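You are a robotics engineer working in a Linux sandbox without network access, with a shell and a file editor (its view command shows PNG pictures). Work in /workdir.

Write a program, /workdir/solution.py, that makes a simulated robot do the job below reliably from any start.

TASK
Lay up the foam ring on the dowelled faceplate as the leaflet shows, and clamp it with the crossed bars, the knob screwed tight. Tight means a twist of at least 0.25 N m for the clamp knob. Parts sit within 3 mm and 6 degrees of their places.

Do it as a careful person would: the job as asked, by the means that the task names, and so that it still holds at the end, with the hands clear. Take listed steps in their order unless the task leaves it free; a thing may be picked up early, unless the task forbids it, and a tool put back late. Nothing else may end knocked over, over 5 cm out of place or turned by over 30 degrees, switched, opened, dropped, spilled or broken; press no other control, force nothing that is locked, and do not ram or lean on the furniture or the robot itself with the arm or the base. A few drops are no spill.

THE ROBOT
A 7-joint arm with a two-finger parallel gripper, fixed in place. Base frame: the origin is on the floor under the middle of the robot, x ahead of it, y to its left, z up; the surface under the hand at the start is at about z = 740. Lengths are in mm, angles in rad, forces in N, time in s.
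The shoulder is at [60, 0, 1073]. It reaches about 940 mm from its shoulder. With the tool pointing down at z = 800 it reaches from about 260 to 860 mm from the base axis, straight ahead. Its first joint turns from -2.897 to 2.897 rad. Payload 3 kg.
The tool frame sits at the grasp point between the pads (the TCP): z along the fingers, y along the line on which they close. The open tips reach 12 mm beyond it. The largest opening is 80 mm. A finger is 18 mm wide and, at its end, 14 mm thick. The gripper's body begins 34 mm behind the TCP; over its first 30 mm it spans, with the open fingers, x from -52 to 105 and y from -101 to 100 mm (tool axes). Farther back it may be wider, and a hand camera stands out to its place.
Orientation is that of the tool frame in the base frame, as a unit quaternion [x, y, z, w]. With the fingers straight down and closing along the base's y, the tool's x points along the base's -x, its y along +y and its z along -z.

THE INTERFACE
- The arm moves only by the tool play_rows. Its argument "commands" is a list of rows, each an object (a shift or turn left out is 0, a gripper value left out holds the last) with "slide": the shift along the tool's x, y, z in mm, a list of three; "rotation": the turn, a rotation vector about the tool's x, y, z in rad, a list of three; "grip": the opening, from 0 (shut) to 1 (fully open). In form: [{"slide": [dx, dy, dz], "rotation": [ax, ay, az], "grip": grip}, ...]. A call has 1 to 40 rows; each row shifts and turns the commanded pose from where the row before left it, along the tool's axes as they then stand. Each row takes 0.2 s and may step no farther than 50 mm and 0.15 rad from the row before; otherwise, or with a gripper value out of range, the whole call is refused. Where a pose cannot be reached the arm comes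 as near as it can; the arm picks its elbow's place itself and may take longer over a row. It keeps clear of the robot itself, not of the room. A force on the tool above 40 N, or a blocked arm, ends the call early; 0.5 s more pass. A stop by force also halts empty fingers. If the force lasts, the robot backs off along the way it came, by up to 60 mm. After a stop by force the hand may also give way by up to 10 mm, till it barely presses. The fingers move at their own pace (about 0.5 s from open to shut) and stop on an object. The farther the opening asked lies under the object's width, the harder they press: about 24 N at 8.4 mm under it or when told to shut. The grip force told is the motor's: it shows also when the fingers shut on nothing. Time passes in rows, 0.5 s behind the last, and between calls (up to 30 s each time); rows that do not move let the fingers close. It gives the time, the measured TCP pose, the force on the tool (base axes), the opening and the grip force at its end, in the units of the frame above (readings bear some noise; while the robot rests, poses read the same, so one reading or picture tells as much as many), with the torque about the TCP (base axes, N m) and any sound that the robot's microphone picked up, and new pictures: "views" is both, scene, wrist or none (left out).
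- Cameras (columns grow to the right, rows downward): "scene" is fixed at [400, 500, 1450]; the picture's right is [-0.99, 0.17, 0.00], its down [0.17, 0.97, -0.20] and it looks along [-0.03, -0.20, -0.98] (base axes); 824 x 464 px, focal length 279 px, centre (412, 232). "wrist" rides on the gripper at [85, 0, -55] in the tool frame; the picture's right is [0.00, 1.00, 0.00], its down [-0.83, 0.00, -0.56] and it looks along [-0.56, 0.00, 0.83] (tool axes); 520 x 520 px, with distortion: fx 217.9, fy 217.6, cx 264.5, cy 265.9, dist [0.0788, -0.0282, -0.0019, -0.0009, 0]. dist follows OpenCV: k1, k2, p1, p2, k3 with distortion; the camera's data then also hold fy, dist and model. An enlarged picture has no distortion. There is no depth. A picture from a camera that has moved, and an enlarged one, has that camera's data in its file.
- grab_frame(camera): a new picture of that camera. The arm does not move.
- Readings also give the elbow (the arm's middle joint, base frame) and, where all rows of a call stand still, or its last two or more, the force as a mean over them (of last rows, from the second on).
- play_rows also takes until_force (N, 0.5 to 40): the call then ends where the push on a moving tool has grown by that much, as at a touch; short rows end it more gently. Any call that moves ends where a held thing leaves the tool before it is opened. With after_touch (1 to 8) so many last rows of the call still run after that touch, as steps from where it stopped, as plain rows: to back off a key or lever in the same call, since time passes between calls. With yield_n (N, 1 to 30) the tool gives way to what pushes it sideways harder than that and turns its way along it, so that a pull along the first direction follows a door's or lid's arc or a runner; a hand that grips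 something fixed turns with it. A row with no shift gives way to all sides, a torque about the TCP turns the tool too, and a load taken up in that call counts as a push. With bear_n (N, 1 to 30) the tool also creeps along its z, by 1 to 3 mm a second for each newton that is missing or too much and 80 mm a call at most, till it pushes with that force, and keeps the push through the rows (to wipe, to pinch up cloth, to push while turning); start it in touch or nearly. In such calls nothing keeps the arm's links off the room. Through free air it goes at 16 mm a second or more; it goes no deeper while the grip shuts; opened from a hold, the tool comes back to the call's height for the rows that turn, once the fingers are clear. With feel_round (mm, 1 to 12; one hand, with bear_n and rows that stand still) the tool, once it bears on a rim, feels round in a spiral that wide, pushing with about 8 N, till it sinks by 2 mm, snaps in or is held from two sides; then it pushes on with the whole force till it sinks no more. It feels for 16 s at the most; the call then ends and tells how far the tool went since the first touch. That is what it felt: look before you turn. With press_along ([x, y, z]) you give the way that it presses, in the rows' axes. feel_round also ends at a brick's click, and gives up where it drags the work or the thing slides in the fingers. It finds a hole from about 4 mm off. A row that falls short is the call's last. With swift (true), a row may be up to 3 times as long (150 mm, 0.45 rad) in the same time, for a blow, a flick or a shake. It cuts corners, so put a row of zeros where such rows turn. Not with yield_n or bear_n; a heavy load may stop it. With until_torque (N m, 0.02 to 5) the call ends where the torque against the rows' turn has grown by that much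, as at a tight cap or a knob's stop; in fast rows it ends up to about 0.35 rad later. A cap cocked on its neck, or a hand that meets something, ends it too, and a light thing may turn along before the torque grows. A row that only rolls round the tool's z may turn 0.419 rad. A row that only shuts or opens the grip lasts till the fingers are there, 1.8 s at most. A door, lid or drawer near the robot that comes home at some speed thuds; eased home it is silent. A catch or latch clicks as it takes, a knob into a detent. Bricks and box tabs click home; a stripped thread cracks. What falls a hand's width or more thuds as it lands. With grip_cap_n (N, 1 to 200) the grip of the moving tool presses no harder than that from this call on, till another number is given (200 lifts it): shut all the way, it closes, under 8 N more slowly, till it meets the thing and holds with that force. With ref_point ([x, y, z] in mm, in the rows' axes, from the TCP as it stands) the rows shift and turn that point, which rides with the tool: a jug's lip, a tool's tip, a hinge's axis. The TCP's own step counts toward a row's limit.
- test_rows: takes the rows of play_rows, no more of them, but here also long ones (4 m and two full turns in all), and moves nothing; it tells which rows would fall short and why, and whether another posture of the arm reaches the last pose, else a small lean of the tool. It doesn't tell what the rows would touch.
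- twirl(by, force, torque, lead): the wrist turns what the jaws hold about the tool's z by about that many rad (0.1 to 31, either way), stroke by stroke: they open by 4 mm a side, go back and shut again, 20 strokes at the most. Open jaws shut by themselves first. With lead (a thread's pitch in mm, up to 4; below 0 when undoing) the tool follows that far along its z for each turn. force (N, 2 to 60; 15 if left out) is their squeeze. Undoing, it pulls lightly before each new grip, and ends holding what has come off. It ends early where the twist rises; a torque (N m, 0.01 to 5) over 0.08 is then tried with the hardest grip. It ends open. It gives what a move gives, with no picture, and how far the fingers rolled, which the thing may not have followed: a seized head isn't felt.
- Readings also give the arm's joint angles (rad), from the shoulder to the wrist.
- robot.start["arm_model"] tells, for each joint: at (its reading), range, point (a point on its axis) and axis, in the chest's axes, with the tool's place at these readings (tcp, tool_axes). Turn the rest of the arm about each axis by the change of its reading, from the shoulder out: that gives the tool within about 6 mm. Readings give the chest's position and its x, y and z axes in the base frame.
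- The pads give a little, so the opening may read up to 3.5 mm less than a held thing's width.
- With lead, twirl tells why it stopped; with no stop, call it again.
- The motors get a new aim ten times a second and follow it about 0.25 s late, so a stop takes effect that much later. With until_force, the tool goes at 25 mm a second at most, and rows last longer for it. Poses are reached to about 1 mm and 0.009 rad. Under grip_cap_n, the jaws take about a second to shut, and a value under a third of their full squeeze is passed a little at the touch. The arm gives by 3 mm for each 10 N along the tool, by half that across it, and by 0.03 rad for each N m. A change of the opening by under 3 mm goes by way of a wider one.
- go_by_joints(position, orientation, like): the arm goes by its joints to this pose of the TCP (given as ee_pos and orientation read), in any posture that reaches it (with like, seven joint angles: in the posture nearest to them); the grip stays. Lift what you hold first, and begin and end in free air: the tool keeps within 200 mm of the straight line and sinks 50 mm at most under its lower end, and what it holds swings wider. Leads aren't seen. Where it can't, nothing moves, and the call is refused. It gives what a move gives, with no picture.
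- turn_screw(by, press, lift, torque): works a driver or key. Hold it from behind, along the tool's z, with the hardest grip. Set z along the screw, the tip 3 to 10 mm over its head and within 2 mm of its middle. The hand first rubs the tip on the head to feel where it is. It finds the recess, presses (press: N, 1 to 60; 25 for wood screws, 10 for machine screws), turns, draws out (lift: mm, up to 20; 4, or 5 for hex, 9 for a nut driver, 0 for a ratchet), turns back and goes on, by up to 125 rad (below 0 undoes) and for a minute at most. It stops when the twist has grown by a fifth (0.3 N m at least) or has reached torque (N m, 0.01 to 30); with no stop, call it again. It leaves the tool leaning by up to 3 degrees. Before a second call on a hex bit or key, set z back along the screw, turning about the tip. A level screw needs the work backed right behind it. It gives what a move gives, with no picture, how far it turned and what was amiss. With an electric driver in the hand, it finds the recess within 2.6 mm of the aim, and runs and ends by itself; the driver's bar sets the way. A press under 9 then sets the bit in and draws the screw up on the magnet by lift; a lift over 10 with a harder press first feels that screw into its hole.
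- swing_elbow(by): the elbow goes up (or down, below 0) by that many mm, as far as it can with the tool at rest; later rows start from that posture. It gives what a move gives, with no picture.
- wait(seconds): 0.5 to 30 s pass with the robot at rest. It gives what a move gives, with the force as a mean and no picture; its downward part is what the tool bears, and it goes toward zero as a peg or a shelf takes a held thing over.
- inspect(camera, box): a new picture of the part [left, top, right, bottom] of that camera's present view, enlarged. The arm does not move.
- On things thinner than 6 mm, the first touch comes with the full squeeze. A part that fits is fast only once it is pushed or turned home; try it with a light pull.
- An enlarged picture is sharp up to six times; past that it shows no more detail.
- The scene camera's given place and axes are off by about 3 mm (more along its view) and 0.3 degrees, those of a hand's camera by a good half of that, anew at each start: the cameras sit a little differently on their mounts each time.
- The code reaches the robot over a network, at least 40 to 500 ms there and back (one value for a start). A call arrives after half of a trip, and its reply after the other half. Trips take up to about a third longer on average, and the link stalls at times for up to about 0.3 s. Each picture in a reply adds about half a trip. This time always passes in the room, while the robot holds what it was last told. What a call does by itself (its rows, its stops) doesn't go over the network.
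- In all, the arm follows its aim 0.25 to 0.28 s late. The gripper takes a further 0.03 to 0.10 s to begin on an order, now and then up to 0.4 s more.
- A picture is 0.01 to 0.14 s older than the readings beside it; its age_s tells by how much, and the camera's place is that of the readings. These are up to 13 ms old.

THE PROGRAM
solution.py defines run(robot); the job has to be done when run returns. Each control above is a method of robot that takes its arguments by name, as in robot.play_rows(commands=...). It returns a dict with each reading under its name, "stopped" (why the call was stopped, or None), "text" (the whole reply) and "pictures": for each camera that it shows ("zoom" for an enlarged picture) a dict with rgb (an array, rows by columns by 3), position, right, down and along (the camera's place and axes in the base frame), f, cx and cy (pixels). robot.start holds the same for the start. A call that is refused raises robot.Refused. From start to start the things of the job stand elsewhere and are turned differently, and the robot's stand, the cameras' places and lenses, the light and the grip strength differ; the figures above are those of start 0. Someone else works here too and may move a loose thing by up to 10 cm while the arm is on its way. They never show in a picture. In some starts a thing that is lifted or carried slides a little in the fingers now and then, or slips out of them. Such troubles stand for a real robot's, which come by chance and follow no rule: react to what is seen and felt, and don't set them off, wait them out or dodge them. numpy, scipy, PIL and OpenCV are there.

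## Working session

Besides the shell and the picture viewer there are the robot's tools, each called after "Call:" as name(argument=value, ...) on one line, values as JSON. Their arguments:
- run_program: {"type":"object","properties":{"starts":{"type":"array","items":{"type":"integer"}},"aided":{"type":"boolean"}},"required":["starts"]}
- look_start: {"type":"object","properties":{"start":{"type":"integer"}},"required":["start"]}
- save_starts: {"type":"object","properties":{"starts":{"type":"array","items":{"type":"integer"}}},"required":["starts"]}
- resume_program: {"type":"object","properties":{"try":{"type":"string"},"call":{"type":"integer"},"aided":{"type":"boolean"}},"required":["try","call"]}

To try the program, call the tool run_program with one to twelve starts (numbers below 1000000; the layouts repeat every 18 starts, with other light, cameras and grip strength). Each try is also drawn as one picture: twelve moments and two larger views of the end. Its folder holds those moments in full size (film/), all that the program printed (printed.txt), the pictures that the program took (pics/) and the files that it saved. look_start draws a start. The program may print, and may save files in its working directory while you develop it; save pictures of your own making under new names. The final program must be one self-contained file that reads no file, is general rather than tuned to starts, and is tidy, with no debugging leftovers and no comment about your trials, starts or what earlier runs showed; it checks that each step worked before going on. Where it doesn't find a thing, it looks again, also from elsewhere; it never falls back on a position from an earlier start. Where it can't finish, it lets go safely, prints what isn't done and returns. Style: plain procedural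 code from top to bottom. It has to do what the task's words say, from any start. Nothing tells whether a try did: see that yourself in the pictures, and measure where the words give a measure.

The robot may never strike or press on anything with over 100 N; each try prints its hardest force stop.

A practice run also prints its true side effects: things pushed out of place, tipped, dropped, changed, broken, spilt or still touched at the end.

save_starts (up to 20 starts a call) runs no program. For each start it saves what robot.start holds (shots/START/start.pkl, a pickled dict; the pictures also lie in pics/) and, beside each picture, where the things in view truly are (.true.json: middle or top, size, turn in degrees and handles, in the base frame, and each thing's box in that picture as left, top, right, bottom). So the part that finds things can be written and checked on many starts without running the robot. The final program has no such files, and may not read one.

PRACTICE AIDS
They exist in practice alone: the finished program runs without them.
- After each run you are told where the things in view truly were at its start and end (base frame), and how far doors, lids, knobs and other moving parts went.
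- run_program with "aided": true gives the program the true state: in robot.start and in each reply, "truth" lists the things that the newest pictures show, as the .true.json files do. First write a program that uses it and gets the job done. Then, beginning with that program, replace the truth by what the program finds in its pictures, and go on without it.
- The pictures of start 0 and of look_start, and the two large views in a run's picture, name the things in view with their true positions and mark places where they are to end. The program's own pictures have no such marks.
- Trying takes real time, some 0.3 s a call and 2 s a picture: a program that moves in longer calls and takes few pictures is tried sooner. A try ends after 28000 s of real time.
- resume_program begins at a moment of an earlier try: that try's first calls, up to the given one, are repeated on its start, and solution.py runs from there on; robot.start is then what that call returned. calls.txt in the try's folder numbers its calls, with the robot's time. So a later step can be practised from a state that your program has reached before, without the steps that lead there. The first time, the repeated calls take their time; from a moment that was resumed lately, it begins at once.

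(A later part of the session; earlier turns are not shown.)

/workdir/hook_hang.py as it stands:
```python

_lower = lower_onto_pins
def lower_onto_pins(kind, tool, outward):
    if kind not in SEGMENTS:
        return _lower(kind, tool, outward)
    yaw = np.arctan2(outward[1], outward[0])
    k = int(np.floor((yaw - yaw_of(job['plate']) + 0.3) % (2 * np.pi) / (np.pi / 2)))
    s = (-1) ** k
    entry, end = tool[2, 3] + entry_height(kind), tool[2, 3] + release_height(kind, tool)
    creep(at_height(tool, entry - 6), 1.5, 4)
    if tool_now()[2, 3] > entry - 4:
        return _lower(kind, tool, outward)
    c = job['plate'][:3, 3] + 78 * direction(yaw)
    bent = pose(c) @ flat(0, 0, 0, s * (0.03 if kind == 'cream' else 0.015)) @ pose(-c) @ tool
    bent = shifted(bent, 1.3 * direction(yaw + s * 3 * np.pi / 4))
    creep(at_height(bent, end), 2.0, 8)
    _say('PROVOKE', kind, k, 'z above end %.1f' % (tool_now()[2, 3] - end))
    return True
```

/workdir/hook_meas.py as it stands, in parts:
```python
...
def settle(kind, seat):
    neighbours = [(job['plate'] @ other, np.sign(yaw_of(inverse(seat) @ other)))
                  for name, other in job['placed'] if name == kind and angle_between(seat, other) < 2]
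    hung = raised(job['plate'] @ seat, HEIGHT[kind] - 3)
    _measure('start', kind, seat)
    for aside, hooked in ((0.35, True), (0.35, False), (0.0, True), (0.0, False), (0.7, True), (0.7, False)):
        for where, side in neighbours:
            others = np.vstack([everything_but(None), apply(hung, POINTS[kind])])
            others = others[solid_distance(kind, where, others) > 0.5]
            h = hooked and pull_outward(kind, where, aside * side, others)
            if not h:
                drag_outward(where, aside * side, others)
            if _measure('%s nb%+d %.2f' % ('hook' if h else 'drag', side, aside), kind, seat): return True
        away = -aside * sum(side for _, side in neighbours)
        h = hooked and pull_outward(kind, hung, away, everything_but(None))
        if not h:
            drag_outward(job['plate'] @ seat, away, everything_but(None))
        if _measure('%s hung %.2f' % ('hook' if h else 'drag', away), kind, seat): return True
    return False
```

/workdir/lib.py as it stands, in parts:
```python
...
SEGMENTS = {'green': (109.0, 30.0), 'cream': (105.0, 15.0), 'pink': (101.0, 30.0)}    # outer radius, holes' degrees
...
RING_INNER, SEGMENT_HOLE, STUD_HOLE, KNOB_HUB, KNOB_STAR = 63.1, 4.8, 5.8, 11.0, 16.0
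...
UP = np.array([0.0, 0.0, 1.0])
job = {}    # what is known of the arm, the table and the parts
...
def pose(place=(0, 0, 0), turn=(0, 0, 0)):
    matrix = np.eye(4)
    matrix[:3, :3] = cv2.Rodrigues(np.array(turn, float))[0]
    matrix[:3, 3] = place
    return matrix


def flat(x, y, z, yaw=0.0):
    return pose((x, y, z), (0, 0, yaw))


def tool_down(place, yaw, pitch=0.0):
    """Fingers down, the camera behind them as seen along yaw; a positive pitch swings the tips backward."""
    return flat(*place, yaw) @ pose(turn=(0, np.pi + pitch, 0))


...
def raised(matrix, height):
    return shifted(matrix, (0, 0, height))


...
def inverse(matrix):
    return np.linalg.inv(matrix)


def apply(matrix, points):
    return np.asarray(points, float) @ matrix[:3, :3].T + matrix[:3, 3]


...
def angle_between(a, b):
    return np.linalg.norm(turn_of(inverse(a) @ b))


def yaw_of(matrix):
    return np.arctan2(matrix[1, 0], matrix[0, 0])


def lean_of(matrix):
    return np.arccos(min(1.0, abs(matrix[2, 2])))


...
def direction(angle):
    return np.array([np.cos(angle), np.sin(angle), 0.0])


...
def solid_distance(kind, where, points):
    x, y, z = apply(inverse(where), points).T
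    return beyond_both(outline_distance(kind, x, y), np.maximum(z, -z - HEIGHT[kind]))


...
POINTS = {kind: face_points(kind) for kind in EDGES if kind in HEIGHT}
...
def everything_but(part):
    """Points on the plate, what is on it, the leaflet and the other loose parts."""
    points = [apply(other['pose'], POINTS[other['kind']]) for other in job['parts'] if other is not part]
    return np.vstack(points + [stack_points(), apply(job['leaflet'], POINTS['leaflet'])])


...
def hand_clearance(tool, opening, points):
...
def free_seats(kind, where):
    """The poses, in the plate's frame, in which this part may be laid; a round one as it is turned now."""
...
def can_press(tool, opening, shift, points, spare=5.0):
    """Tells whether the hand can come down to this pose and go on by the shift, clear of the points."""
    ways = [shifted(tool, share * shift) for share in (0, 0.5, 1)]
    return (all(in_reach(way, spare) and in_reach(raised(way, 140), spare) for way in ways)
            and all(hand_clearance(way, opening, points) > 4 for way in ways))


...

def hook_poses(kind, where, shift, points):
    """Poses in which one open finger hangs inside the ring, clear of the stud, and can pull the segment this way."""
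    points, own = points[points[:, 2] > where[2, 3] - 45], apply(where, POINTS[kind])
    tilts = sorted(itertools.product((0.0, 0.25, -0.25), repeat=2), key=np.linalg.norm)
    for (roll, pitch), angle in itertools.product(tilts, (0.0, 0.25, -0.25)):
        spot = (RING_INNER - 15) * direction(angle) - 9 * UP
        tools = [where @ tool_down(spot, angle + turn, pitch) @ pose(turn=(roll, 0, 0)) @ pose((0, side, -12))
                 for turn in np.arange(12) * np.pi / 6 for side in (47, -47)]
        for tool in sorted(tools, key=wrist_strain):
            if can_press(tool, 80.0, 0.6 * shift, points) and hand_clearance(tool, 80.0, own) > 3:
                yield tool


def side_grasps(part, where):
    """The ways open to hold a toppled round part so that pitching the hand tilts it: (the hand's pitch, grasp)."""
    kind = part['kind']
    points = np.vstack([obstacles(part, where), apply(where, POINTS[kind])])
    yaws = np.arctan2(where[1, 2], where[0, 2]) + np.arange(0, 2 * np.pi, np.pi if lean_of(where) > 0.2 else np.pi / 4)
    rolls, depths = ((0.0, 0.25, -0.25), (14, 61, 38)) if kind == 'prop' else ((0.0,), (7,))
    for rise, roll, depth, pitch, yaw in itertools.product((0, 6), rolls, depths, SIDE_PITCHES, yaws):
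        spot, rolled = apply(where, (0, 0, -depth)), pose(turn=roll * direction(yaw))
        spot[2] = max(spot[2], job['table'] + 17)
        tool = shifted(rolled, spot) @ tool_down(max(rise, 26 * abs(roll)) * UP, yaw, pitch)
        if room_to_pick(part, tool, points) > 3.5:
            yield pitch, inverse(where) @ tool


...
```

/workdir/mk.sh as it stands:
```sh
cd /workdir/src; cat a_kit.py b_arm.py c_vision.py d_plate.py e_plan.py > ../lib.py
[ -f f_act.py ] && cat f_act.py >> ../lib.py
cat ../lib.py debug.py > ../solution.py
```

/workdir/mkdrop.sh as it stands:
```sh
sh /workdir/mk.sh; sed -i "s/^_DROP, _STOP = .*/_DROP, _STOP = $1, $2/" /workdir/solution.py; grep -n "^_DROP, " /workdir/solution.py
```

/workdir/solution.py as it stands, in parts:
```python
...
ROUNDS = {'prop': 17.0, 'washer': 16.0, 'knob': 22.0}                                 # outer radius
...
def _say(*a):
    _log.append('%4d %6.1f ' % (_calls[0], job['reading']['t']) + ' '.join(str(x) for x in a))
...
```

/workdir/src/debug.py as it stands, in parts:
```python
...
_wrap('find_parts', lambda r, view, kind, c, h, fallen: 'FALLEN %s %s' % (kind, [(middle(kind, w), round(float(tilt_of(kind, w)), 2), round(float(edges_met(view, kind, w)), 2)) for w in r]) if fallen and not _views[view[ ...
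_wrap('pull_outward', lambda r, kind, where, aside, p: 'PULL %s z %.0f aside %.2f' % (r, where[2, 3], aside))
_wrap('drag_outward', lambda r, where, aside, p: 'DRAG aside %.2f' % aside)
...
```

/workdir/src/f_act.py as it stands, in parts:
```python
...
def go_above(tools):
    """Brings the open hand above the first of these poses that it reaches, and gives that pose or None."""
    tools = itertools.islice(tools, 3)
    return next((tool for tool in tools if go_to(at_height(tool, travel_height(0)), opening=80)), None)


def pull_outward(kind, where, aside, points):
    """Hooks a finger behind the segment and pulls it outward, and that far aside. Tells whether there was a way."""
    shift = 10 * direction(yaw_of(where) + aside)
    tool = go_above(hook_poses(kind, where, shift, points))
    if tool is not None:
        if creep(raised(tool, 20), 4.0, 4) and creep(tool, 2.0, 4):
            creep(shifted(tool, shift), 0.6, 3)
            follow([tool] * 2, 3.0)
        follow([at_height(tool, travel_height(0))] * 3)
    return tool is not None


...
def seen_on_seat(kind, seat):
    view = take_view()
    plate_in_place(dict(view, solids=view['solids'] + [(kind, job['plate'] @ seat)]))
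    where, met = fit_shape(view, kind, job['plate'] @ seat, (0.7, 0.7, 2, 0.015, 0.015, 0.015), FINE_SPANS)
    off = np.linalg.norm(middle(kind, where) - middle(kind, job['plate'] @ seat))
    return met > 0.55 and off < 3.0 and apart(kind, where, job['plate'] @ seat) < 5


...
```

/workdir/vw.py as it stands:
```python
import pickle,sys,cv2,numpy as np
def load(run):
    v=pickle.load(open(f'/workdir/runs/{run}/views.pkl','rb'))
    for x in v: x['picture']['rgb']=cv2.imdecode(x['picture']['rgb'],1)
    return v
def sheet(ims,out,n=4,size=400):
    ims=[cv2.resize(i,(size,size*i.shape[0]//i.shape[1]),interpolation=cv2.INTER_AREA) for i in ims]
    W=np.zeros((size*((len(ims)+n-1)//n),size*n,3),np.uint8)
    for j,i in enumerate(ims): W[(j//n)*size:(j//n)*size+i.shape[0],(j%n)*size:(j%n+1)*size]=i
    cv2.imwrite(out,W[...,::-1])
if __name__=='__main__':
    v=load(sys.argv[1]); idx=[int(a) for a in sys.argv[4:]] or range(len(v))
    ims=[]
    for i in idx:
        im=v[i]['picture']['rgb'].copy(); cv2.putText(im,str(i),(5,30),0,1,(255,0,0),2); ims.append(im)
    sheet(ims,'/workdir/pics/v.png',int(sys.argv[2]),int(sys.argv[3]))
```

```bash
cd /workdir; for r in runs/043*; do echo == $r; grep -E "MEAS|SETTLE|SHORT|HEARD|PUT BACK|FELL" $r/log.txt | cut -c1-220; done
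```

```text
== runs/043_start126
 136  232.7 MEAS 33 start hung [-0.18 -0.11 21.13] [2.91 1.79 0.24] met 0.92 | nb-1 [ 0.16 -0.53] 0.14 | nb+1 [-0.19 -0.44] 0.02
 144  261.3 MEAS 34 drag nb-1 0.35 hung [-0.06 -0.18 21.58] [3.03 1.93 0.32] met 0.92 | nb-1 [ 0.72 -0.64] 0.14 | nb+1 [-0.09 -0.6 ] 0.02
 152  290.2 MEAS 35 drag nb+1 0.35 hung [ 0.15  0.95 -0.4 ] [0.19 0.28 0.02] met 0.91 | nb-1 [ 0.39 -0.58] 0.17 | nb+1 [1.19 0.05] -0.02
 226  402.7 MEAS 50 start hung [ 0.17 -0.01 20.88] [-2.91  2.25 -0.63] met 0.94 | nb-1 [ 0.22 -0.47] 1.04
 235  424.4 MEAS 51 hook nb-1 0.35 hung [-0.03  0.1  21.09] [-2.58  2.52 -0.42] met 0.94 | nb-1 [ 0.41 -0.5 ] 1.22
 244  442.9 MEAS 52 hook hung 0.35 hung [ 0.33  0.14 21.3 ] [-2.71  2.45 -0.49] met 0.94 | nb-1 [ 0.33 -0.12] 1.21
 252  464.2 MEAS 53 drag nb-1 0.35 hung [ 0.06  0.34 21.05] [-2.74  2.33 -0.41] met 0.93 | nb-1 [ 0.19 -0.82] 0.95
 260  481.3 MEAS 54 drag hung 0.35 hung [ 0.46 -0.17  0.48] [0.09 0.04 0.91] met 0.92 | nb-1 [ 0.66 -0.71] 0.96
== runs/043_start128
 226  368.4 MEAS 53 start hung [-0.12 -0.17 21.4 ] [-2.69  2.86 -0.52] met 0.95 | nb+1 [0.38 0.48] 1.50 | nb-1 [ 0.35 -0.13] 0.68
 235  388.6 MEAS 54 hook nb+1 0.35 hung [ 0.08 -0.02 21.33] [-2.57  2.85 -0.44] met 0.94 | nb+1 [0.53 0.25] 1.46 | nb-1 [0.22 0.08] 0.69
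 244  409.5 MEAS 55 hook nb-1 0.35 hung [-0.04 -0.05 21.16] [-2.57  2.83 -0.43] met 0.95 | nb+1 [0.41 0.39] 1.42 | nb-1 [0.62 0.12] 1.08
 253  428.3 MEAS 56 hook hung -0.00 hung [-0.01 -0.04 21.19] [-2.57  2.89 -0.4 ] met 0.94 | nb+1 [0.38 0.36] 1.42 | nb-1 [0.62 0.16] 1.10
 261  450.7 MEAS 57 drag nb+1 0.35 hung [-0.1   0.08 21.45] [-2.42  2.8  -0.36] met 0.95 | nb+1 [1.18 0.57] 0.28 | nb-1 [0.58 0.05] 1.08
 269  473.0 MEAS 58 drag nb-1 0.35 hung [-0.6  -0.31  0.46] [0.34 0.02 0.2 ] met 0.93 | nb+1 [1.02 0.49] 0.22 | nb-1 [ 1.12 -0.26] -0.13
== runs/043_start129
 231  372.9 MEAS 49 start hung [ 0.38  0.24 20.84] [-2.41  2.81 -0.29] met 0.94 | nb+1 [ 0.44 -0.84] 1.05 | nb-1 [-0.43  0.35] 0.15
 240  393.1 MEAS 50 hook nb+1 0.35 hung [ 0.03 -0.1  21.46] [-2.4   2.77 -0.35] met 0.94 | nb+1 [ 1.11 -0.06] -0.02 | nb-1 [-0.11  0.02] 0.13
 249  416.1 MEAS 51 hook nb-1 0.35 hung [ 0.31  0.   21.37] [-2.43  2.7  -0.33] met 0.94 | nb+1 [ 1.12 -0.36] -0.07 | nb-1 [0.88 0.48] 0.84
 258  435.5 MEAS 52 hook hung -0.00 hung [ 0.12 -0.13 21.38] [-2.39  2.72 -0.29] met 0.94 | nb+1 [ 1.02 -0.32] -0.21 | nb-1 [0.87 0.31] 0.86
 266  457.4 MEAS 53 drag nb+1 0.35 hung [ 0.24  0.05 21.27] [-2.47  2.65 -0.32] met 0.92 | nb+1 [ 1.12 -0.13] 0.07 | nb-1 [0.72 0.44] 0.78
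 274  478.8 MEAS 54 drag nb-1 0.35 hung [-0.35 -0.08  0.44] [ 0.57 -0.02  0.21] met 0.93 | nb+1 [ 1.12 -0.25] -0.08 | nb-1 [ 0.66 -0.28] -0.04
== runs/043_start130
 120  238.6 follow SHORT z 923.2 err [ -1.65   0.61 -10.65] rot [  3.16 -14.22  -1.98] F [-1.1, 0.3, 0.9] | stopped in row 4: the held thing left the tool; th
 125  247.0 fell_on_pins FELL False
 220  443.4 MEAS 52 start hung [-0.    0.   21.59] [-2.51  2.49 -0.6 ] met 0.95 | nb-1 [0.65 0.24] 0.95
 229  467.5 MEAS 53 hook nb-1 0.35 hung [ 0.51 -0.31  0.47] [0.02 0.13 0.03] met 0.91 | nb-1 [0.95 0.  ] 0.12
 269  562.4 MEAS 62 start hung [-0.1   0.08 21.84] [2.79 2.67 0.53] met 0.92 | nb+1 [ 0.21 -0.24] 0.17 | nb-1 [ 0.88 -0.28] 0.03
 278  588.3 MEAS 63 hook nb+1 0.35 hung [ 0.08 -0.09 21.71] [2.86 2.39 0.47] met 0.92 | nb+1 [ 1.01 -0.45] -0.13 | nb-1 [ 1.01 -0.2 ] -0.01
 287  611.8 MEAS 64 hook nb-1 0.35 hung [-0.02  0.21 21.83] [3.09 2.4  0.56] met 0.93 | nb+1 [ 1.27 -0.38] -0.09 | nb-1 [ 0.97 -0.3 ] -0.24
 296  632.6 MEAS 65 hook hung -0.00 hung [0.63 0.06 0.77] [-0.02  0.15  0.03] met 0.91 | nb+1 [ 1.12 -0.63] -0.16 | nb-1 [ 0.91 -0.12] -0.26
```

```bash
cd /workdir; tail -12 runs/043_start128/log.txt | cut -c1-200; tail -4 runs/043_start128/calls.txt; ls runs/043_start128/film; python3 vw.py 043_start128 3 520 56 57 58
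```

```text
 269  473.0   fit _measure cream met 0.93 [-0.6  -0.4   0.46] [0.34 0.02 0.2 ] at [ 462.16 -201.62  812.25]
 269  473.0   fit _measure cream met 0.93 [-0.6  -0.4  -3.52] [0.34 0.02 0.2 ] at [ 462.16 -201.61  812.27]
 269  473.0   fit _measure cream met 0.93 [-0.61 -0.4  -7.51] [0.34 0.03 0.2 ] at [ 462.16 -201.61  812.28]
 269  473.0   fit _measure cream met 0.40 [-1.25  0.   -1.57] [ 1.27 -4.51 -0.35] at [ 462.9  -201.44  822.22]
 269  473.0   fit _measure cream met 0.46 [-1.01  0.09 -1.38] [ 1.63 -6.33 -1.17] at [ 462.8  -201.67  826.41]
 269  473.0   fit _measure cream met 0.39 [-0.61 -1.13  2.17] [ 0.09 -2.36 -0.81] at [ 461.65 -201.09  833.95]
 269  473.0   fit _measure cream met 0.38 [-0.52 -1.34 -0.77] [ 0.26 -1.48 -0.75] at [ 461.43 -201.    835.02]
 269  473.0   fit _measure cream met 0.39 [-0.64 -1.07 -2.17] [-1.9  -0.22 -1.38] at [ 461.72 -201.11  837.62]
 269  473.0   fit _measure cream met 0.82 [1.02 0.47 0.  ] [0.   0.   0.22] at [ 572.43 -202.71  811.79]
 269  473.0   fit _measure cream met 0.93 [ 1.12 -0.25  0.  ] [ 0.    0.   -0.13] at [461.4  -92.   811.79]
 269  473.0 MEAS 58 drag nb-1 0.35 hung [-0.6  -0.31  0.46] [0.34 0.02 0.2 ] met 0.93 | nb+1 [1.02 0.49] 0.22 | nb-1 [ 1.12 -0.26] -0.13
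 269  473.0 do_step cream True ==========
267 469.6 s play_rows
268 473.0 s play_rows
269 473.1 s inspect
270 474.5 s play_rows
00_0s.png
01_22s.png
02_50s.png
03_77s.png
04_104s.png
05_136s.png
06_163s.png
07_210s.png
08_268s.png
09_336s.png
10_394s.png
11_475s.png
```

View /workdir/pics/v.png

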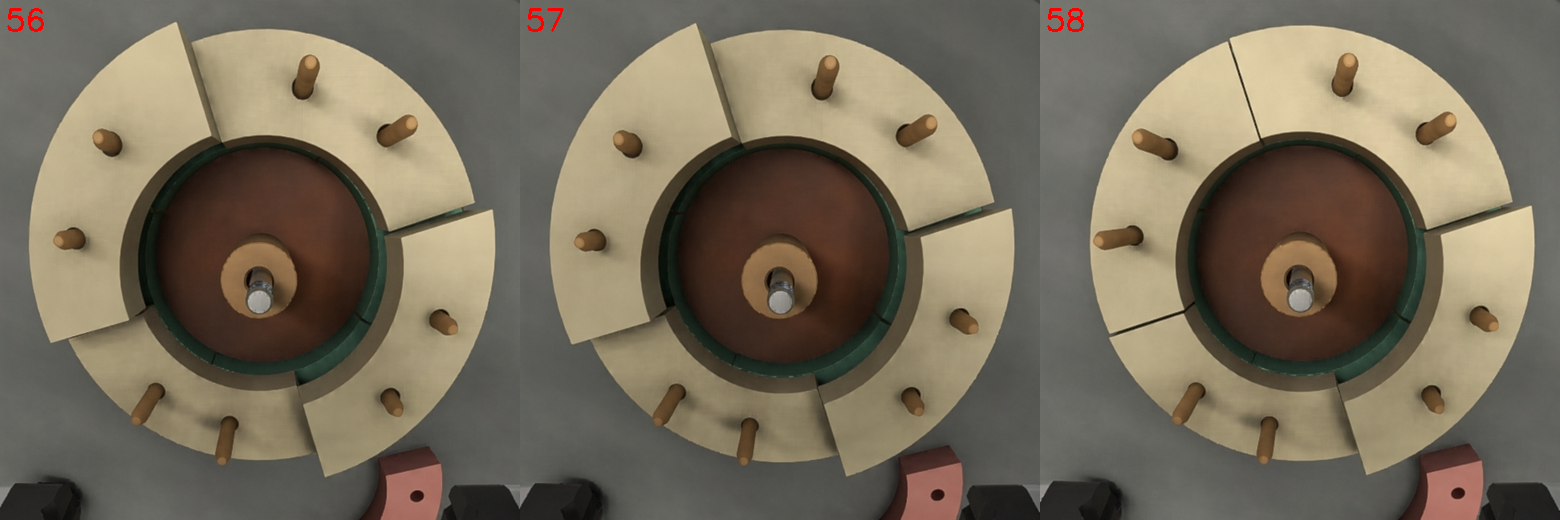

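View /workdir/runs/043_start128/film.png

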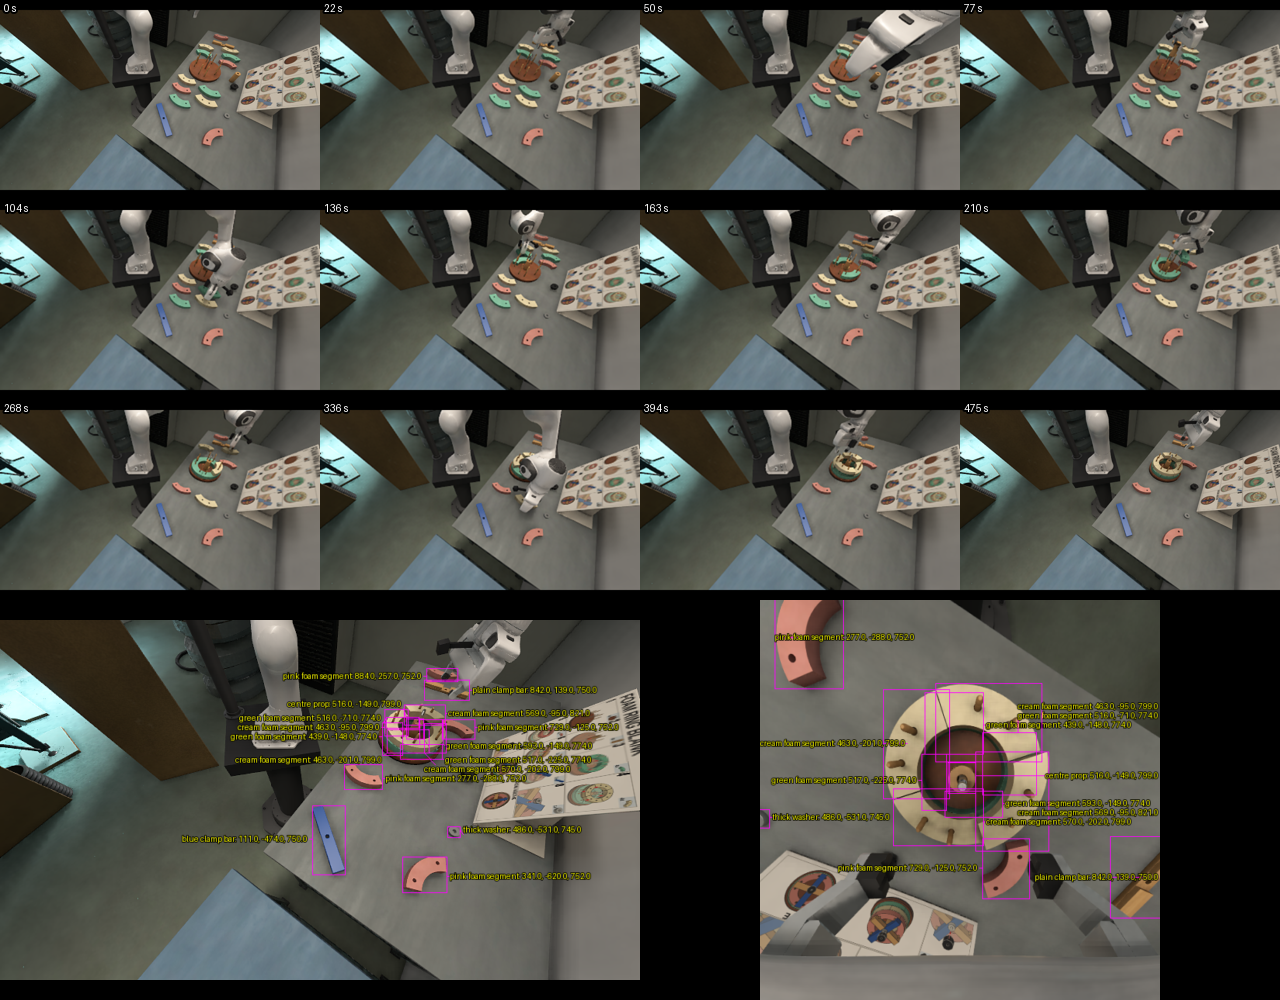

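```bash
cd /workdir; grep -E "seen_on_seat|do_step|PROVOKE" runs/043_start128/log.txt | cut -c1-170 | tail -24; echo; cat runs/0{33,36,38,42,43}*/log.txt | grep "fit seen_on_seat" | awk '{k=$5; m=$7; b=int(m*20)/20; c[k" "b]++} END{for(x in c) print x, c[x]}' | sort | awk '{a[$1]=a[$1]" "$2":"$3} END{for(k in a) print k, a[k]}'
```

```text
 154  261.8   fit seen_on_seat cream met 0.94 [0.09 0.35 1.13] [0.16 0.02 1.64] at [ 571.69 -202.13  812.92]
 154  261.8 do_step cream True ==========
 173  292.9 PROVOKE cream 2 z above end 0.7
 177  296.1 VIEW 41 seen_on_seat
 177  296.1   fit seen_on_seat cream met 0.93 [-0.    0.23  1.54] [0.22 0.31 0.66] at [461.85 -93.13 813.33]
 177  296.1 do_step cream True ==========
 193  320.6 PROVOKE cream 1 z above end -0.8
 197  323.9 VIEW 45 seen_on_seat
 197  323.9   fit seen_on_seat cream met 0.39 [-0.43 -0.01 -0.26] [ 0.67  0.49 -0.03] at [571.07 -93.27 811.52]
 197  323.9 seen_on_seat UNSEEN
 200  327.8 VIEW 46 seen_on_seat
 200  327.8   fit seen_on_seat cream met 0.57 [-1.41  0.5   1.16] [ 0.83 -1.19  0.43] at [570.02 -93.61 812.95]
 200  327.8 do_step cream True ==========
 215  350.9 PROVOKE cream 3 z above end 1.0
 219  354.1 VIEW 50 seen_on_seat
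 219  354.1   fit seen_on_seat cream met 0.37 [-0.15  1.5  -1.24] [ 0.58 -1.03  0.49] at [ 463.18 -203.27  810.55]
 219  354.1 seen_on_seat UNSEEN
 222  358.0 VIEW 51 seen_on_seat
 222  358.0   fit seen_on_seat cream met 0.48 [-0.89  1.92 -1.58] [-1.18  0.51  1.76] at [ 464.   -203.05  810.21]
 222  358.0 seen_on_seat UNSEEN
 224  363.3 VIEW 52 seen_on_seat
 224  363.3   fit seen_on_seat cream met 0.43 [-0.39 -1.44 -0.27] [ 1.15 -0.17 -0.36] at [ 461.27 -201.03  811.52]
 224  363.3 seen_on_seat UNSEEN
 269  473.0 do_step cream True ==========

washer  0.75:3 0.8:1 0.85:12 0.9:2 0.95:1
plain  0.9:9 0.95:11
prop  0.7:4 0.75:6 0.8:15 0.85:3
cream  0.25:5 0.3:3 0.35:16 0.4:8 0.45:9 0.5:5 0.55:1 0.85:11 0.9:80 0.95:12
pink  0.85:27 0.9:62 0.95:3
knob  0.65:1 0.75:4 0.8:7 0.85:6 0.9:1
green  0.15:1 0.2:4 0.25:4 0.3:3 0.35:2 0.4:2 0.45:11 0.5:3 0.85:63 0.9:47
blue  0.85:7 0.9:11 0.95:1
```

```bash
cd /workdir; cp -r src src_bak10; python3 - <<'EOF'
s=open('src/e_plan.py').read()
a=s.index('def hook_poses'); b=s.index('def side_grasps')
s=s[:a]+'''def hook_poses(kind, where, along, shift, points):
    """Poses in which one open finger hangs behind the segment, at about that angle along it, and can pull it so."""
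    points, own = points[points[:, 2] > where[2, 3] - 45], apply(where, POINTS[kind])
    tilts = sorted(itertools.product((0.0, 0.25, -0.25, 0.42, -0.42), repeat=2), key=np.linalg.norm)
    for (roll, pitch), angle in itertools.product(tilts, (along, along + 0.1, along - 0.1)):
        spot = (RING_INNER - 15) * direction(angle) - 9 * UP
        tools = [where @ tool_down(spot, angle + turn, pitch) @ pose(turn=(roll, 0, 0)) @ pose((0, side, -12))
                 for turn in np.arange(12) * np.pi / 6 for side in (47, -47)]
        for tool in sorted(tools, key=wrist_strain):
            if can_press(tool, 80.0, 0.6 * shift, points) and hand_clearance(tool, 80.0, own) > 3:
                yield tool


'''+s[b:]
open('src/e_plan.py','w').write(s)
EOF
sh mk.sh; cat > h8.py <<'EOF'
import pickle,sys,time,numpy as np,collections
from lib import *
L=pickle.load(open('layouts.pkl','rb'))
C=collections.Counter(); T=collections.defaultdict(float)
for i in map(int,sys.argv[1:]):
    plate,parts=L[i]
    job.update(table=740.,plate=plate,leaflet=plate@flat(285,0,-21),placed=[('prop',flat(0,0,75))],parts=[])
    for kind in SEGMENTS:
        seats=free_seats(kind,np.eye(4)); base=list(job['placed'])
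        for seat in seats:
            job['placed']=base+[(kind,s) for s in seats if s is not seat]
            hung=raised(plate@seat,22)
            for s in seats:
                if s is not seat and angle_between(s,seat)<2 and kind!='green':
                    where=plate@s; side=np.sign(yaw_of(inverse(seat)@s))
                    others = np.vstack([everything_but(None), apply(hung, POINTS[kind])])
                    others = others[solid_distance(kind, where, others) > 0.5]
                    for al in (0.3,0.45):
                        t0=time.time()
                        r=next(hook_poses(kind,where,-side*al,10*direction(yaw_of(where)+side*(0.3-al)),others),None)
                        info=None
                        if r is not None:
                            tips=apply(inverse(where)@r,[(0,47,12),(0,-47,12)]); tip=tips[np.argmin(np.abs(np.hypot(*tips[:,:2].T)-48))]
                            info=(round(float(lean_of(r)),2),round(float(-side*np.arctan2(tip[1],tip[0])),2))
                        C[kind,al,str(info)]+=1
                        T[kind,al]=max(T[kind,al],time.time()-t0)
        job['placed']=base+[(kind,s) for s in seats]
for k in sorted(C.items()): print(k)
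print(dict(T))
EOF
timeout 550 python3 h8.py 0 7 12
```

```text
(('cream', 0.3, '(0.0, 0.4)'), 18)
(('cream', 0.3, '(0.25, 0.4)'), 6)
(('cream', 0.45, '(0.25, 0.45)'), 24)
(('pink', 0.3, '(0.0, 0.3)'), 24)
(('pink', 0.45, '(0.0, 0.45)'), 24)
{('cream', 0.3): 1.832524299621582, ('cream', 0.45): 1.5699944496154785, ('pink', 0.3): 0.05476522445678711, ('pink', 0.45): 0.0982816219329834}
```

```bash
cd /workdir; python3 - <<'EOF'
s=open('src/f_act.py').read()
s=s.replace('''def pull_outward(kind, where, aside, points):
    """Hooks a finger behind the segment and pulls it outward, and that far aside. Tells whether there was a way."""
    shift = 10 * direction(yaw_of(where) + aside)
    tool = go_above(hook_poses(kind, where, shift, points))''','''def pull_outward(kind, where, along, aside, points):
    """Hooks a finger behind the segment and pulls it outward, and that far aside. Tells whether there was a way."""
    shift = 11 * direction(yaw_of(where) + aside)
    tool = go_above(hook_poses(kind, where, along, shift, points))''')
s=s.replace("((0.35, True), (0.35, False), (0.0, True), (0.0, False), (0.7, True), (0.7, False))","((0.1, True), (0.35, False), (0.35, True), (0.0, False), (-0.15, True), (0.7, False))")
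s=s.replace("pull_outward(kind, where, aside * side, others)","pull_outward(kind, where, -0.4 * side, aside * side, others)")
s=s.replace("pull_outward(kind, hung, away, everything_but(None))","pull_outward(kind, hung, 0.0, away, everything_but(None))")
s=s.replace("    return met > 0.55 and off < 3.0 and apart","    return met > (0.55 if kind in ROUNDS else 0.72) and off < 3.0 and apart")
open('src/f_act.py','w').write(s)
s=open('src/debug.py').read()
s=s.replace("lambda r, kind, where, aside, p: 'PULL","lambda r, kind, where, along, aside, p: 'PULL")
open('src/debug.py','w').write(s)
s=open('hook_meas.py').read()
s=s.replace("((0.35, True), (0.35, False), (0.0, True), (0.0, False), (0.7, True), (0.7, False))","((0.1, True), (0.35, False), (0.35, True), (0.0, False), (-0.15, True), (0.7, False))")
s=s.replace("pull_outward(kind, where, aside * side, others)","pull_outward(kind, where, -0.4 * side, aside * side, others)")
s=s.replace("pull_outward(kind, hung, away, everything_but(None))","pull_outward(kind, hung, 0.0, away, everything_but(None))")
open('hook_meas.py','w').write(s)
EOF
sh mkdrop.sh "[]" 9; cat hook_hang.py hook_meas.py >> solution.py
```

```text
1902:_DROP, _STOP = [], 9
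```

Call:
run_program(starts=[128,129,130,131,132])

```text
start 128: the program ran to its end; ended at 393 s after 232 calls; force stops 0; side effects: none; picture: runs/044_start128/film.png
truly, at the start (base frame, mm): green foam segment middle [598.0, 43.0, 752.0], turned -47.0 degrees; green foam segment middle [800.0, -58.0, 752.0], turned -46.0 degrees; green foam segment middle [235.0, -383.0, 752.0], turned 134.0 degrees; green foam segment middle [454.0, -353.0, 752.0], turned 134.0 degrees; cream foam segment middle [655.0, 124.0, 752.0], turned -44.0 degrees; cream foam segment middle [846.0, 30.0, 752.0], turned 140.0 degrees; cream foam segment middle [340.0, -221.0, 752.0], turned 132.0 degrees; cream foam segment middle [397.0, -418.0, 752.0], turned 135.0 degrees; pink foam segment middle [884.0, 257.0, 752.0], turned 140.0 degrees; pink foam segment middle [729.0, -125.0, 752.0], turned -47.0 degrees; pink foam segment middle [277.0, -288.0, 752.0], turned 136.0 degrees; pink foam segment middle [341.0, -620.0, 752.0], turned 19.0 degrees; centre prop middle [671.0, -286.0, 777.0], turned -141.0 degrees; plain clamp bar middle [842.0, 139.0, 750.0], turned -44.0 degrees; blue clamp bar middle [111.0, -474.0, 750.0], turned 95.0 degrees; thick washer middle [486.0, -531.0, 745.0], turned 17.0 degrees
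truly, at the end (base frame, mm): green foam segment middle [516.0, -71.0, 774.0], turned 0.0 degrees; green foam segment middle [439.0, -149.0, 774.0], turned 90.0 degrees; green foam segment middle [593.0, -148.0, 774.0], turned -90.0 degrees; green foam segment middle [517.0, -225.0, 774.0], turned 180.0 degrees; cream foam segment middle [569.0, -95.0, 799.0], turned -44.0 degrees; cream foam segment middle [464.0, -95.0, 799.0], turned 46.0 degrees; cream foam segment middle [570.0, -202.0, 799.0], turned -134.0 degrees; cream foam segment middle [463.0, -202.0, 799.0], turned 135.0 degrees; pink foam segment middle [884.0, 257.0, 752.0], turned 140.0 degrees; pink foam segment middle [729.0, -125.0, 752.0], turned -47.0 degrees; pink foam segment middle [277.0, -288.0, 752.0], turned 136.0 degrees; pink foam segment middle [341.0, -620.0, 752.0], turned 19.0 degrees; centre prop middle [517.0, -147.0, 799.0], turned -142.0 degrees; plain clamp bar middle [842.0, 139.0, 750.0], turned -44.0 degrees; blue clamp bar middle [111.0, -474.0, 750.0], turned 95.0 degrees; thick washer middle [486.0, -531.0, 745.0], turned 17.0 degrees
Not done: pink, pink, pink, pink, plain, blue, washer, knob
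cpu 50 views 55 placed 9

start 129: the program ran to its end; ended at 535 s after 285 calls; force stops 0; side effects: none; picture: runs/044_start129/film.png
truly, at the start (base frame, mm): green foam segment middle [295.0, 503.0, 752.0], turned -2.0 degrees; green foam segment middle [480.0, 577.0, 752.0], turned 1.0 degrees; green foam segment middle [393.0, -212.0, 752.0], turned 155.0 degrees; green foam segment middle [519.0, 126.0, 752.0], turned 178.0 degrees; cream foam segment middle [292.0, 618.0, 752.0], turned -19.0 degrees; cream foam segment middle [485.0, 662.0, 752.0], turned -2.0 degrees; cream foam segment middle [315.0, 136.0, 752.0], turned -174.0 degrees; cream foam segment middle [525.0, 35.0, 752.0], turned 0.0 degrees; pink foam segment middle [343.0, 819.0, 752.0], turned 2.0 degrees; pink foam segment middle [496.0, 487.0, 752.0], turned -5.0 degrees; pink foam segment middle [308.0, 17.0, 752.0], turned 158.0 degrees; pink foam segment middle [537.0, -50.0, 752.0], turned -174.0 degrees; centre prop middle [605.0, 492.0, 777.0], turned -3.0 degrees; plain clamp bar middle [473.0, 727.0, 750.0], turned -1.0 degrees; blue clamp bar middle [336.0, -113.0, 750.0], turned 0.0 degrees; thick washer middle [575.0, 381.0, 745.0], turned -171.0 degrees
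truly, at the end (base frame, mm): green foam segment middle [425.0, 255.0, 774.0], turned -135.0 degrees; green foam segment middle [315.0, 365.0, 774.0], turned 45.0 degrees; green foam segment middle [425.0, 365.0, 774.0], turned -45.0 degrees; green foam segment middle [315.0, 255.0, 774.0], turned 135.0 degrees; cream foam segment middle [370.0, 385.0, 799.0], turned 1.0 degrees; cream foam segment middle [294.0, 310.0, 799.0], turned 89.0 degrees; cream foam segment middle [445.0, 310.0, 799.0], turned -89.0 degrees; cream foam segment middle [370.0, 235.0, 799.0], turned 180.0 degrees; pink foam segment middle [343.0, 819.0, 752.0], turned 2.0 degrees; pink foam segment middle [496.0, 487.0, 752.0], turned -5.0 degrees; pink foam segment middle [308.0, 17.0, 752.0], turned 158.0 degrees; pink foam segment middle [537.0, -50.0, 752.0], turned -174.0 degrees; centre prop middle [369.0, 310.0, 799.0], turned 86.0 degrees; plain clamp bar middle [473.0, 727.0, 750.0], turned -1.0 degrees; blue clamp bar middle [336.0, -113.0, 750.0], turned 0.0 degrees; thick washer middle [575.0, 381.0, 745.0], turned -171.0 degrees
Not done: pink, pink, pink, pink, plain, blue, washer, knob
cpu 82 views 59 placed 9

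start 130: the program ran to its end; ended at 497 s after 244 calls; force stops 0; side effects: none; picture: runs/044_start130/film.png
truly, at the start (base frame, mm): green foam segment middle [399.0, 451.0, 752.0], turned -3.0 degrees; green foam segment middle [650.0, 545.0, 752.0], turned 13.0 degrees; green foam segment middle [400.0, -94.0, 752.0], turned -179.0 degrees; green foam segment middle [590.0, 42.0, 752.0], turned 178.0 degrees; cream foam segment middle [417.0, 538.0, 752.0], turned 0.0 degrees; cream foam segment middle [656.0, 651.0, 752.0], turned -4.0 degrees; cream foam segment middle [392.0, 83.0, 752.0], turned 178.0 degrees; cream foam segment middle [589.0, -41.0, 752.0], turned 178.0 degrees; pink foam segment middle [455.0, 636.0, 752.0], turned 5.0 degrees; pink foam segment middle [585.0, 433.0, 752.0], turned 3.0 degrees; pink foam segment middle [415.0, -13.0, 752.0], turned -177.0 degrees; pink foam segment middle [595.0, -172.0, 752.0], turned -95.0 degrees; centre prop middle [661.0, 237.0, 777.0], turned -92.0 degrees; plain clamp bar middle [421.0, 726.0, 750.0], turned -166.0 degrees; blue clamp bar middle [425.0, -240.0, 750.0], turned 75.0 degrees; thick washer middle [712.0, 93.0, 745.0], turned -18.0 degrees
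truly, at the end (base frame, mm): green foam segment middle [525.0, 205.0, 774.0], turned -135.0 degrees; green foam segment middle [416.0, 315.0, 774.0], turned 45.0 degrees; green foam segment middle [415.0, 206.0, 774.0], turned 135.0 degrees; green foam segment middle [525.0, 314.0, 774.0], turned -45.0 degrees; cream foam segment middle [470.0, 185.0, 799.0], turned 180.0 degrees; cream foam segment middle [545.0, 260.0, 799.0], turned -90.0 degrees; cream foam segment middle [395.0, 260.0, 799.0], turned 89.0 degrees; cream foam segment middle [470.0, 335.0, 799.0], turned 0.0 degrees; pink foam segment middle [455.0, 636.0, 752.0], turned 5.0 degrees; pink foam segment middle [585.0, 433.0, 752.0], turned 3.0 degrees; pink foam segment middle [415.0, -13.0, 752.0], turned -177.0 degrees; pink foam segment middle [595.0, -172.0, 752.0], turned -95.0 degrees; centre prop middle [470.0, 260.0, 799.0], turned -47.0 degrees; plain clamp bar middle [421.0, 726.0, 750.0], turned -166.0 degrees; blue clamp bar middle [425.0, -240.0, 750.0], turned 75.0 degrees; thick washer middle [712.0, 93.0, 745.0], turned -18.0 degrees
Not done: pink, pink, pink, pink, plain, blue, washer, knob
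cpu 35 views 54 placed 9

start 131: the program ran to its end; ended at 388 s after 221 calls; force stops 0; side effects: none; picture: runs/044_start131/film.png
truly, at the start (base frame, mm): green foam segment middle [413.0, 376.0, 752.0], turned 0.0 degrees; green foam segment middle [594.0, 497.0, 752.0], turned 0.0 degrees; green foam segment middle [479.0, -168.0, 752.0], turned 15.0 degrees; green foam segment middle [591.0, 24.0, 752.0], turned 180.0 degrees; cream foam segment middle [402.0, 491.0, 752.0], turned -174.0 degrees; cream foam segment middle [653.0, 588.0, 752.0], turned 6.0 degrees; cream foam segment middle [395.0, 29.0, 752.0], turned 179.0 degrees; cream foam segment middle [588.0, -65.0, 752.0], turned 177.0 degrees; pink foam segment middle [460.0, 727.0, 752.0], turned -161.0 degrees; pink foam segment middle [582.0, 401.0, 752.0], turned -3.0 degrees; pink foam segment middle [415.0, -59.0, 752.0], turned 175.0 degrees; pink foam segment middle [755.0, -73.0, 752.0], turned 17.0 degrees; centre prop middle [703.0, 213.0, 777.0], turned 162.0 degrees; plain clamp bar middle [419.0, 633.0, 750.0], turned 4.0 degrees; blue clamp bar middle [528.0, -285.0, 750.0], turned 163.0 degrees; thick washer middle [711.0, 105.0, 745.0], turned -112.0 degrees
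truly, at the end (base frame, mm): green foam segment middle [415.0, 264.0, 774.0], turned 45.0 degrees; green foam segment middle [525.0, 156.0, 774.0], turned -135.0 degrees; green foam segment middle [415.0, 155.0, 774.0], turned 135.0 degrees; green foam segment middle [525.0, 264.0, 774.0], turned -45.0 degrees; cream foam segment middle [471.0, 285.0, 799.0], turned 1.0 degrees; cream foam segment middle [394.0, 210.0, 799.0], turned 90.0 degrees; cream foam segment middle [546.0, 210.0, 799.0], turned -90.0 degrees; cream foam segment middle [470.0, 135.0, 799.0], turned -179.0 degrees; pink foam segment middle [460.0, 727.0, 752.0], turned -161.0 degrees; pink foam segment middle [582.0, 401.0, 752.0], turned -3.0 degrees; pink foam segment middle [415.0, -59.0, 752.0], turned 175.0 degrees; pink foam segment middle [755.0, -73.0, 752.0], turned 17.0 degrees; centre prop middle [469.0, 209.0, 799.0], turned -107.0 degrees; plain clamp bar middle [419.0, 633.0, 750.0], turned 4.0 degrees; blue clamp bar middle [528.0, -285.0, 750.0], turned 163.0 degrees; thick washer middle [711.0, 105.0, 745.0], turned -112.0 degrees
Not done: pink, pink, pink, pink, plain, blue, washer, knob
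cpu 42 views 50 placed 9

start 132: the program ran to its end; ended at 380 s after 217 calls; force stops 0; side effects: none; picture: runs/044_start132/film.png
truly, at the start (base frame, mm): green foam segment middle [525.0, 28.0, 752.0], turned -54.0 degrees; green foam segment middle [889.0, 153.0, 752.0], turned 162.0 degrees; green foam segment middle [200.0, -440.0, 752.0], turned -41.0 degrees; green foam segment middle [409.0, -384.0, 752.0], turned 133.0 degrees; cream foam segment middle [587.0, 92.0, 752.0], turned -43.0 degrees; cream foam segment middle [693.0, -22.0, 752.0], turned -138.0 degrees; cream foam segment middle [248.0, -217.0, 752.0], turned 150.0 degrees; cream foam segment middle [322.0, -424.0, 752.0], turned 143.0 degrees; pink foam segment middle [647.0, 149.0, 752.0], turned -45.0 degrees; pink foam segment middle [730.0, -131.0, 752.0], turned -150.0 degrees; pink foam segment middle [95.0, -304.0, 752.0], turned 41.0 degrees; pink foam segment middle [422.0, -581.0, 752.0], turned 54.0 degrees; centre prop middle [542.0, -306.0, 777.0], turned 137.0 degrees; plain clamp bar middle [771.0, 131.0, 750.0], turned -43.0 degrees; blue clamp bar middle [74.0, -511.0, 750.0], turned 169.0 degrees; thick washer middle [619.0, -242.0, 745.0], turned -20.0 degrees
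truly, at the end (base frame, mm): green foam segment middle [523.0, -148.0, 774.0], turned -90.0 degrees; green foam segment middle [368.0, -148.0, 774.0], turned 90.0 degrees; green foam segment middle [446.0, -226.0, 774.0], turned -180.0 degrees; green foam segment middle [445.0, -71.0, 774.0], turned 0.0 degrees; cream foam segment middle [392.0, -95.0, 799.0], turned 46.0 degrees; cream foam segment middle [393.0, -202.0, 799.0], turned 135.0 degrees; cream foam segment middle [499.0, -202.0, 799.0], turned -135.0 degrees; cream foam segment middle [498.0, -95.0, 799.0], turned -46.0 degrees; pink foam segment middle [647.0, 149.0, 752.0], turned -45.0 degrees; pink foam segment middle [730.0, -131.0, 752.0], turned -150.0 degrees; pink foam segment middle [95.0, -304.0, 752.0], turned 41.0 degrees; pink foam segment middle [422.0, -581.0, 752.0], turned 54.0 degrees; centre prop middle [446.0, -148.0, 799.0], turned 91.0 degrees; plain clamp bar middle [771.0, 131.0, 750.0], turned -43.0 degrees; blue clamp bar middle [74.0, -511.0, 750.0], turned 169.0 degrees; thick washer middle [619.0, -242.0, 745.0], turned -20.0 degrees
Not done: pink, pink, pink, pink, plain, blue, washer, knob
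cpu 22 views 47 placed 9
```

```bash
cd /workdir; for r in runs/044*; do echo == $r; grep -E "MEAS|SETTLE|SHORT|HEARD|PUT BACK|FELL" $r/log.txt | cut -c1-220; done
```

```text
== runs/044_start128
  51  104.2 follow SHORT z 934.8 err [ 0.19 -0.53  0.66] rot [-2.72 -5.35  0.01] F [0.0, 0.2, 0.0] | stopped in row 4: the held thing left the tool; th
  56  110.9 fell_on_pins FELL False
== runs/044_start129
 146  251.1 MEAS 33 start hung [ 0.48 -0.14 21.54] [-2.32  2.2   0.07] met 0.93 | nb+1 [0.53 0.1 ] -0.06 | nb-1 [-0.45  0.31] 0.29
 154  282.5 MEAS 34 drag nb+1 0.10 hung [ 0.59 -0.03 21.4 ] [-2.53  2.16 -0.08] met 0.92 | nb+1 [ 1.23 -0.23] -0.11 | nb-1 [-0.56  0.4 ] 0.26
 162  313.6 MEAS 35 drag nb-1 0.10 hung [ 0.31 -0.28 21.38] [-2.57  1.8   0.14] met 0.93 | nb+1 [ 0.96 -0.08] -0.12 | nb-1 [1.27 0.08] 0.14
 170  346.2 MEAS 36 drag hung -0.00 hung [ 1.03 -0.43 -0.07] [-0.12 -0.07 -0.05] met 0.91 | nb+1 [ 0.93 -0.11] -0.11 | nb-1 [1.31 0.23] 0.19
 204  394.9 follow SHORT z 933.1 err [-1.58 -0.18 -1.11] rot [-0.76  3.93  0.01] F [0.3, -0.4, 0.6] | stopped in row 4: the held thing left the tool; th
 209  404.2 fell_on_pins FELL False
== runs/044_start130
 202  397.1 MEAS 46 start hung [-0.14 -0.04 21.36] [-2.35  2.75 -0.39] met 0.95 | nb-1 [ 0.55 -0.22] 0.60
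 211  419.1 MEAS 47 hook nb-1 0.10 hung [-0.38  0.01  0.75] [ 0.21  0.45 -0.28] met 0.95 | nb-1 [0.27 0.  ] -1.71
== runs/044_start131
== runs/044_start132
```

```bash
cd /workdir; cat > hook_hang2.py <<'EOF'

_fetch = fetch
_provoked = set()
def fetch(kind):
    if kind in ('cream', 'pink') and len(job['placed']) not in _provoked:
        _provoked.add(len(job['placed']))
        for name, other in job['placed']:
            free = [s for s in free_seats(kind, np.eye(4)) if name == kind and angle_between(s, other) < 2]
            if free:
                side = np.sign(yaw_of(inverse(free[0]) @ other))
                where = job['plate'] @ other
                others = everything_but(None)
                others = others[solid_distance(kind, where, others) > 0.5]
                _say('PROVOKE', pull_outward(kind, where, 0.55 * side, 0.55 * side, others))
    return _fetch(kind)
EOF
sh mkdrop.sh "[]" 13; cat hook_hang2.py >> solution.py
```

```text
1902:_DROP, _STOP = [], 13
```

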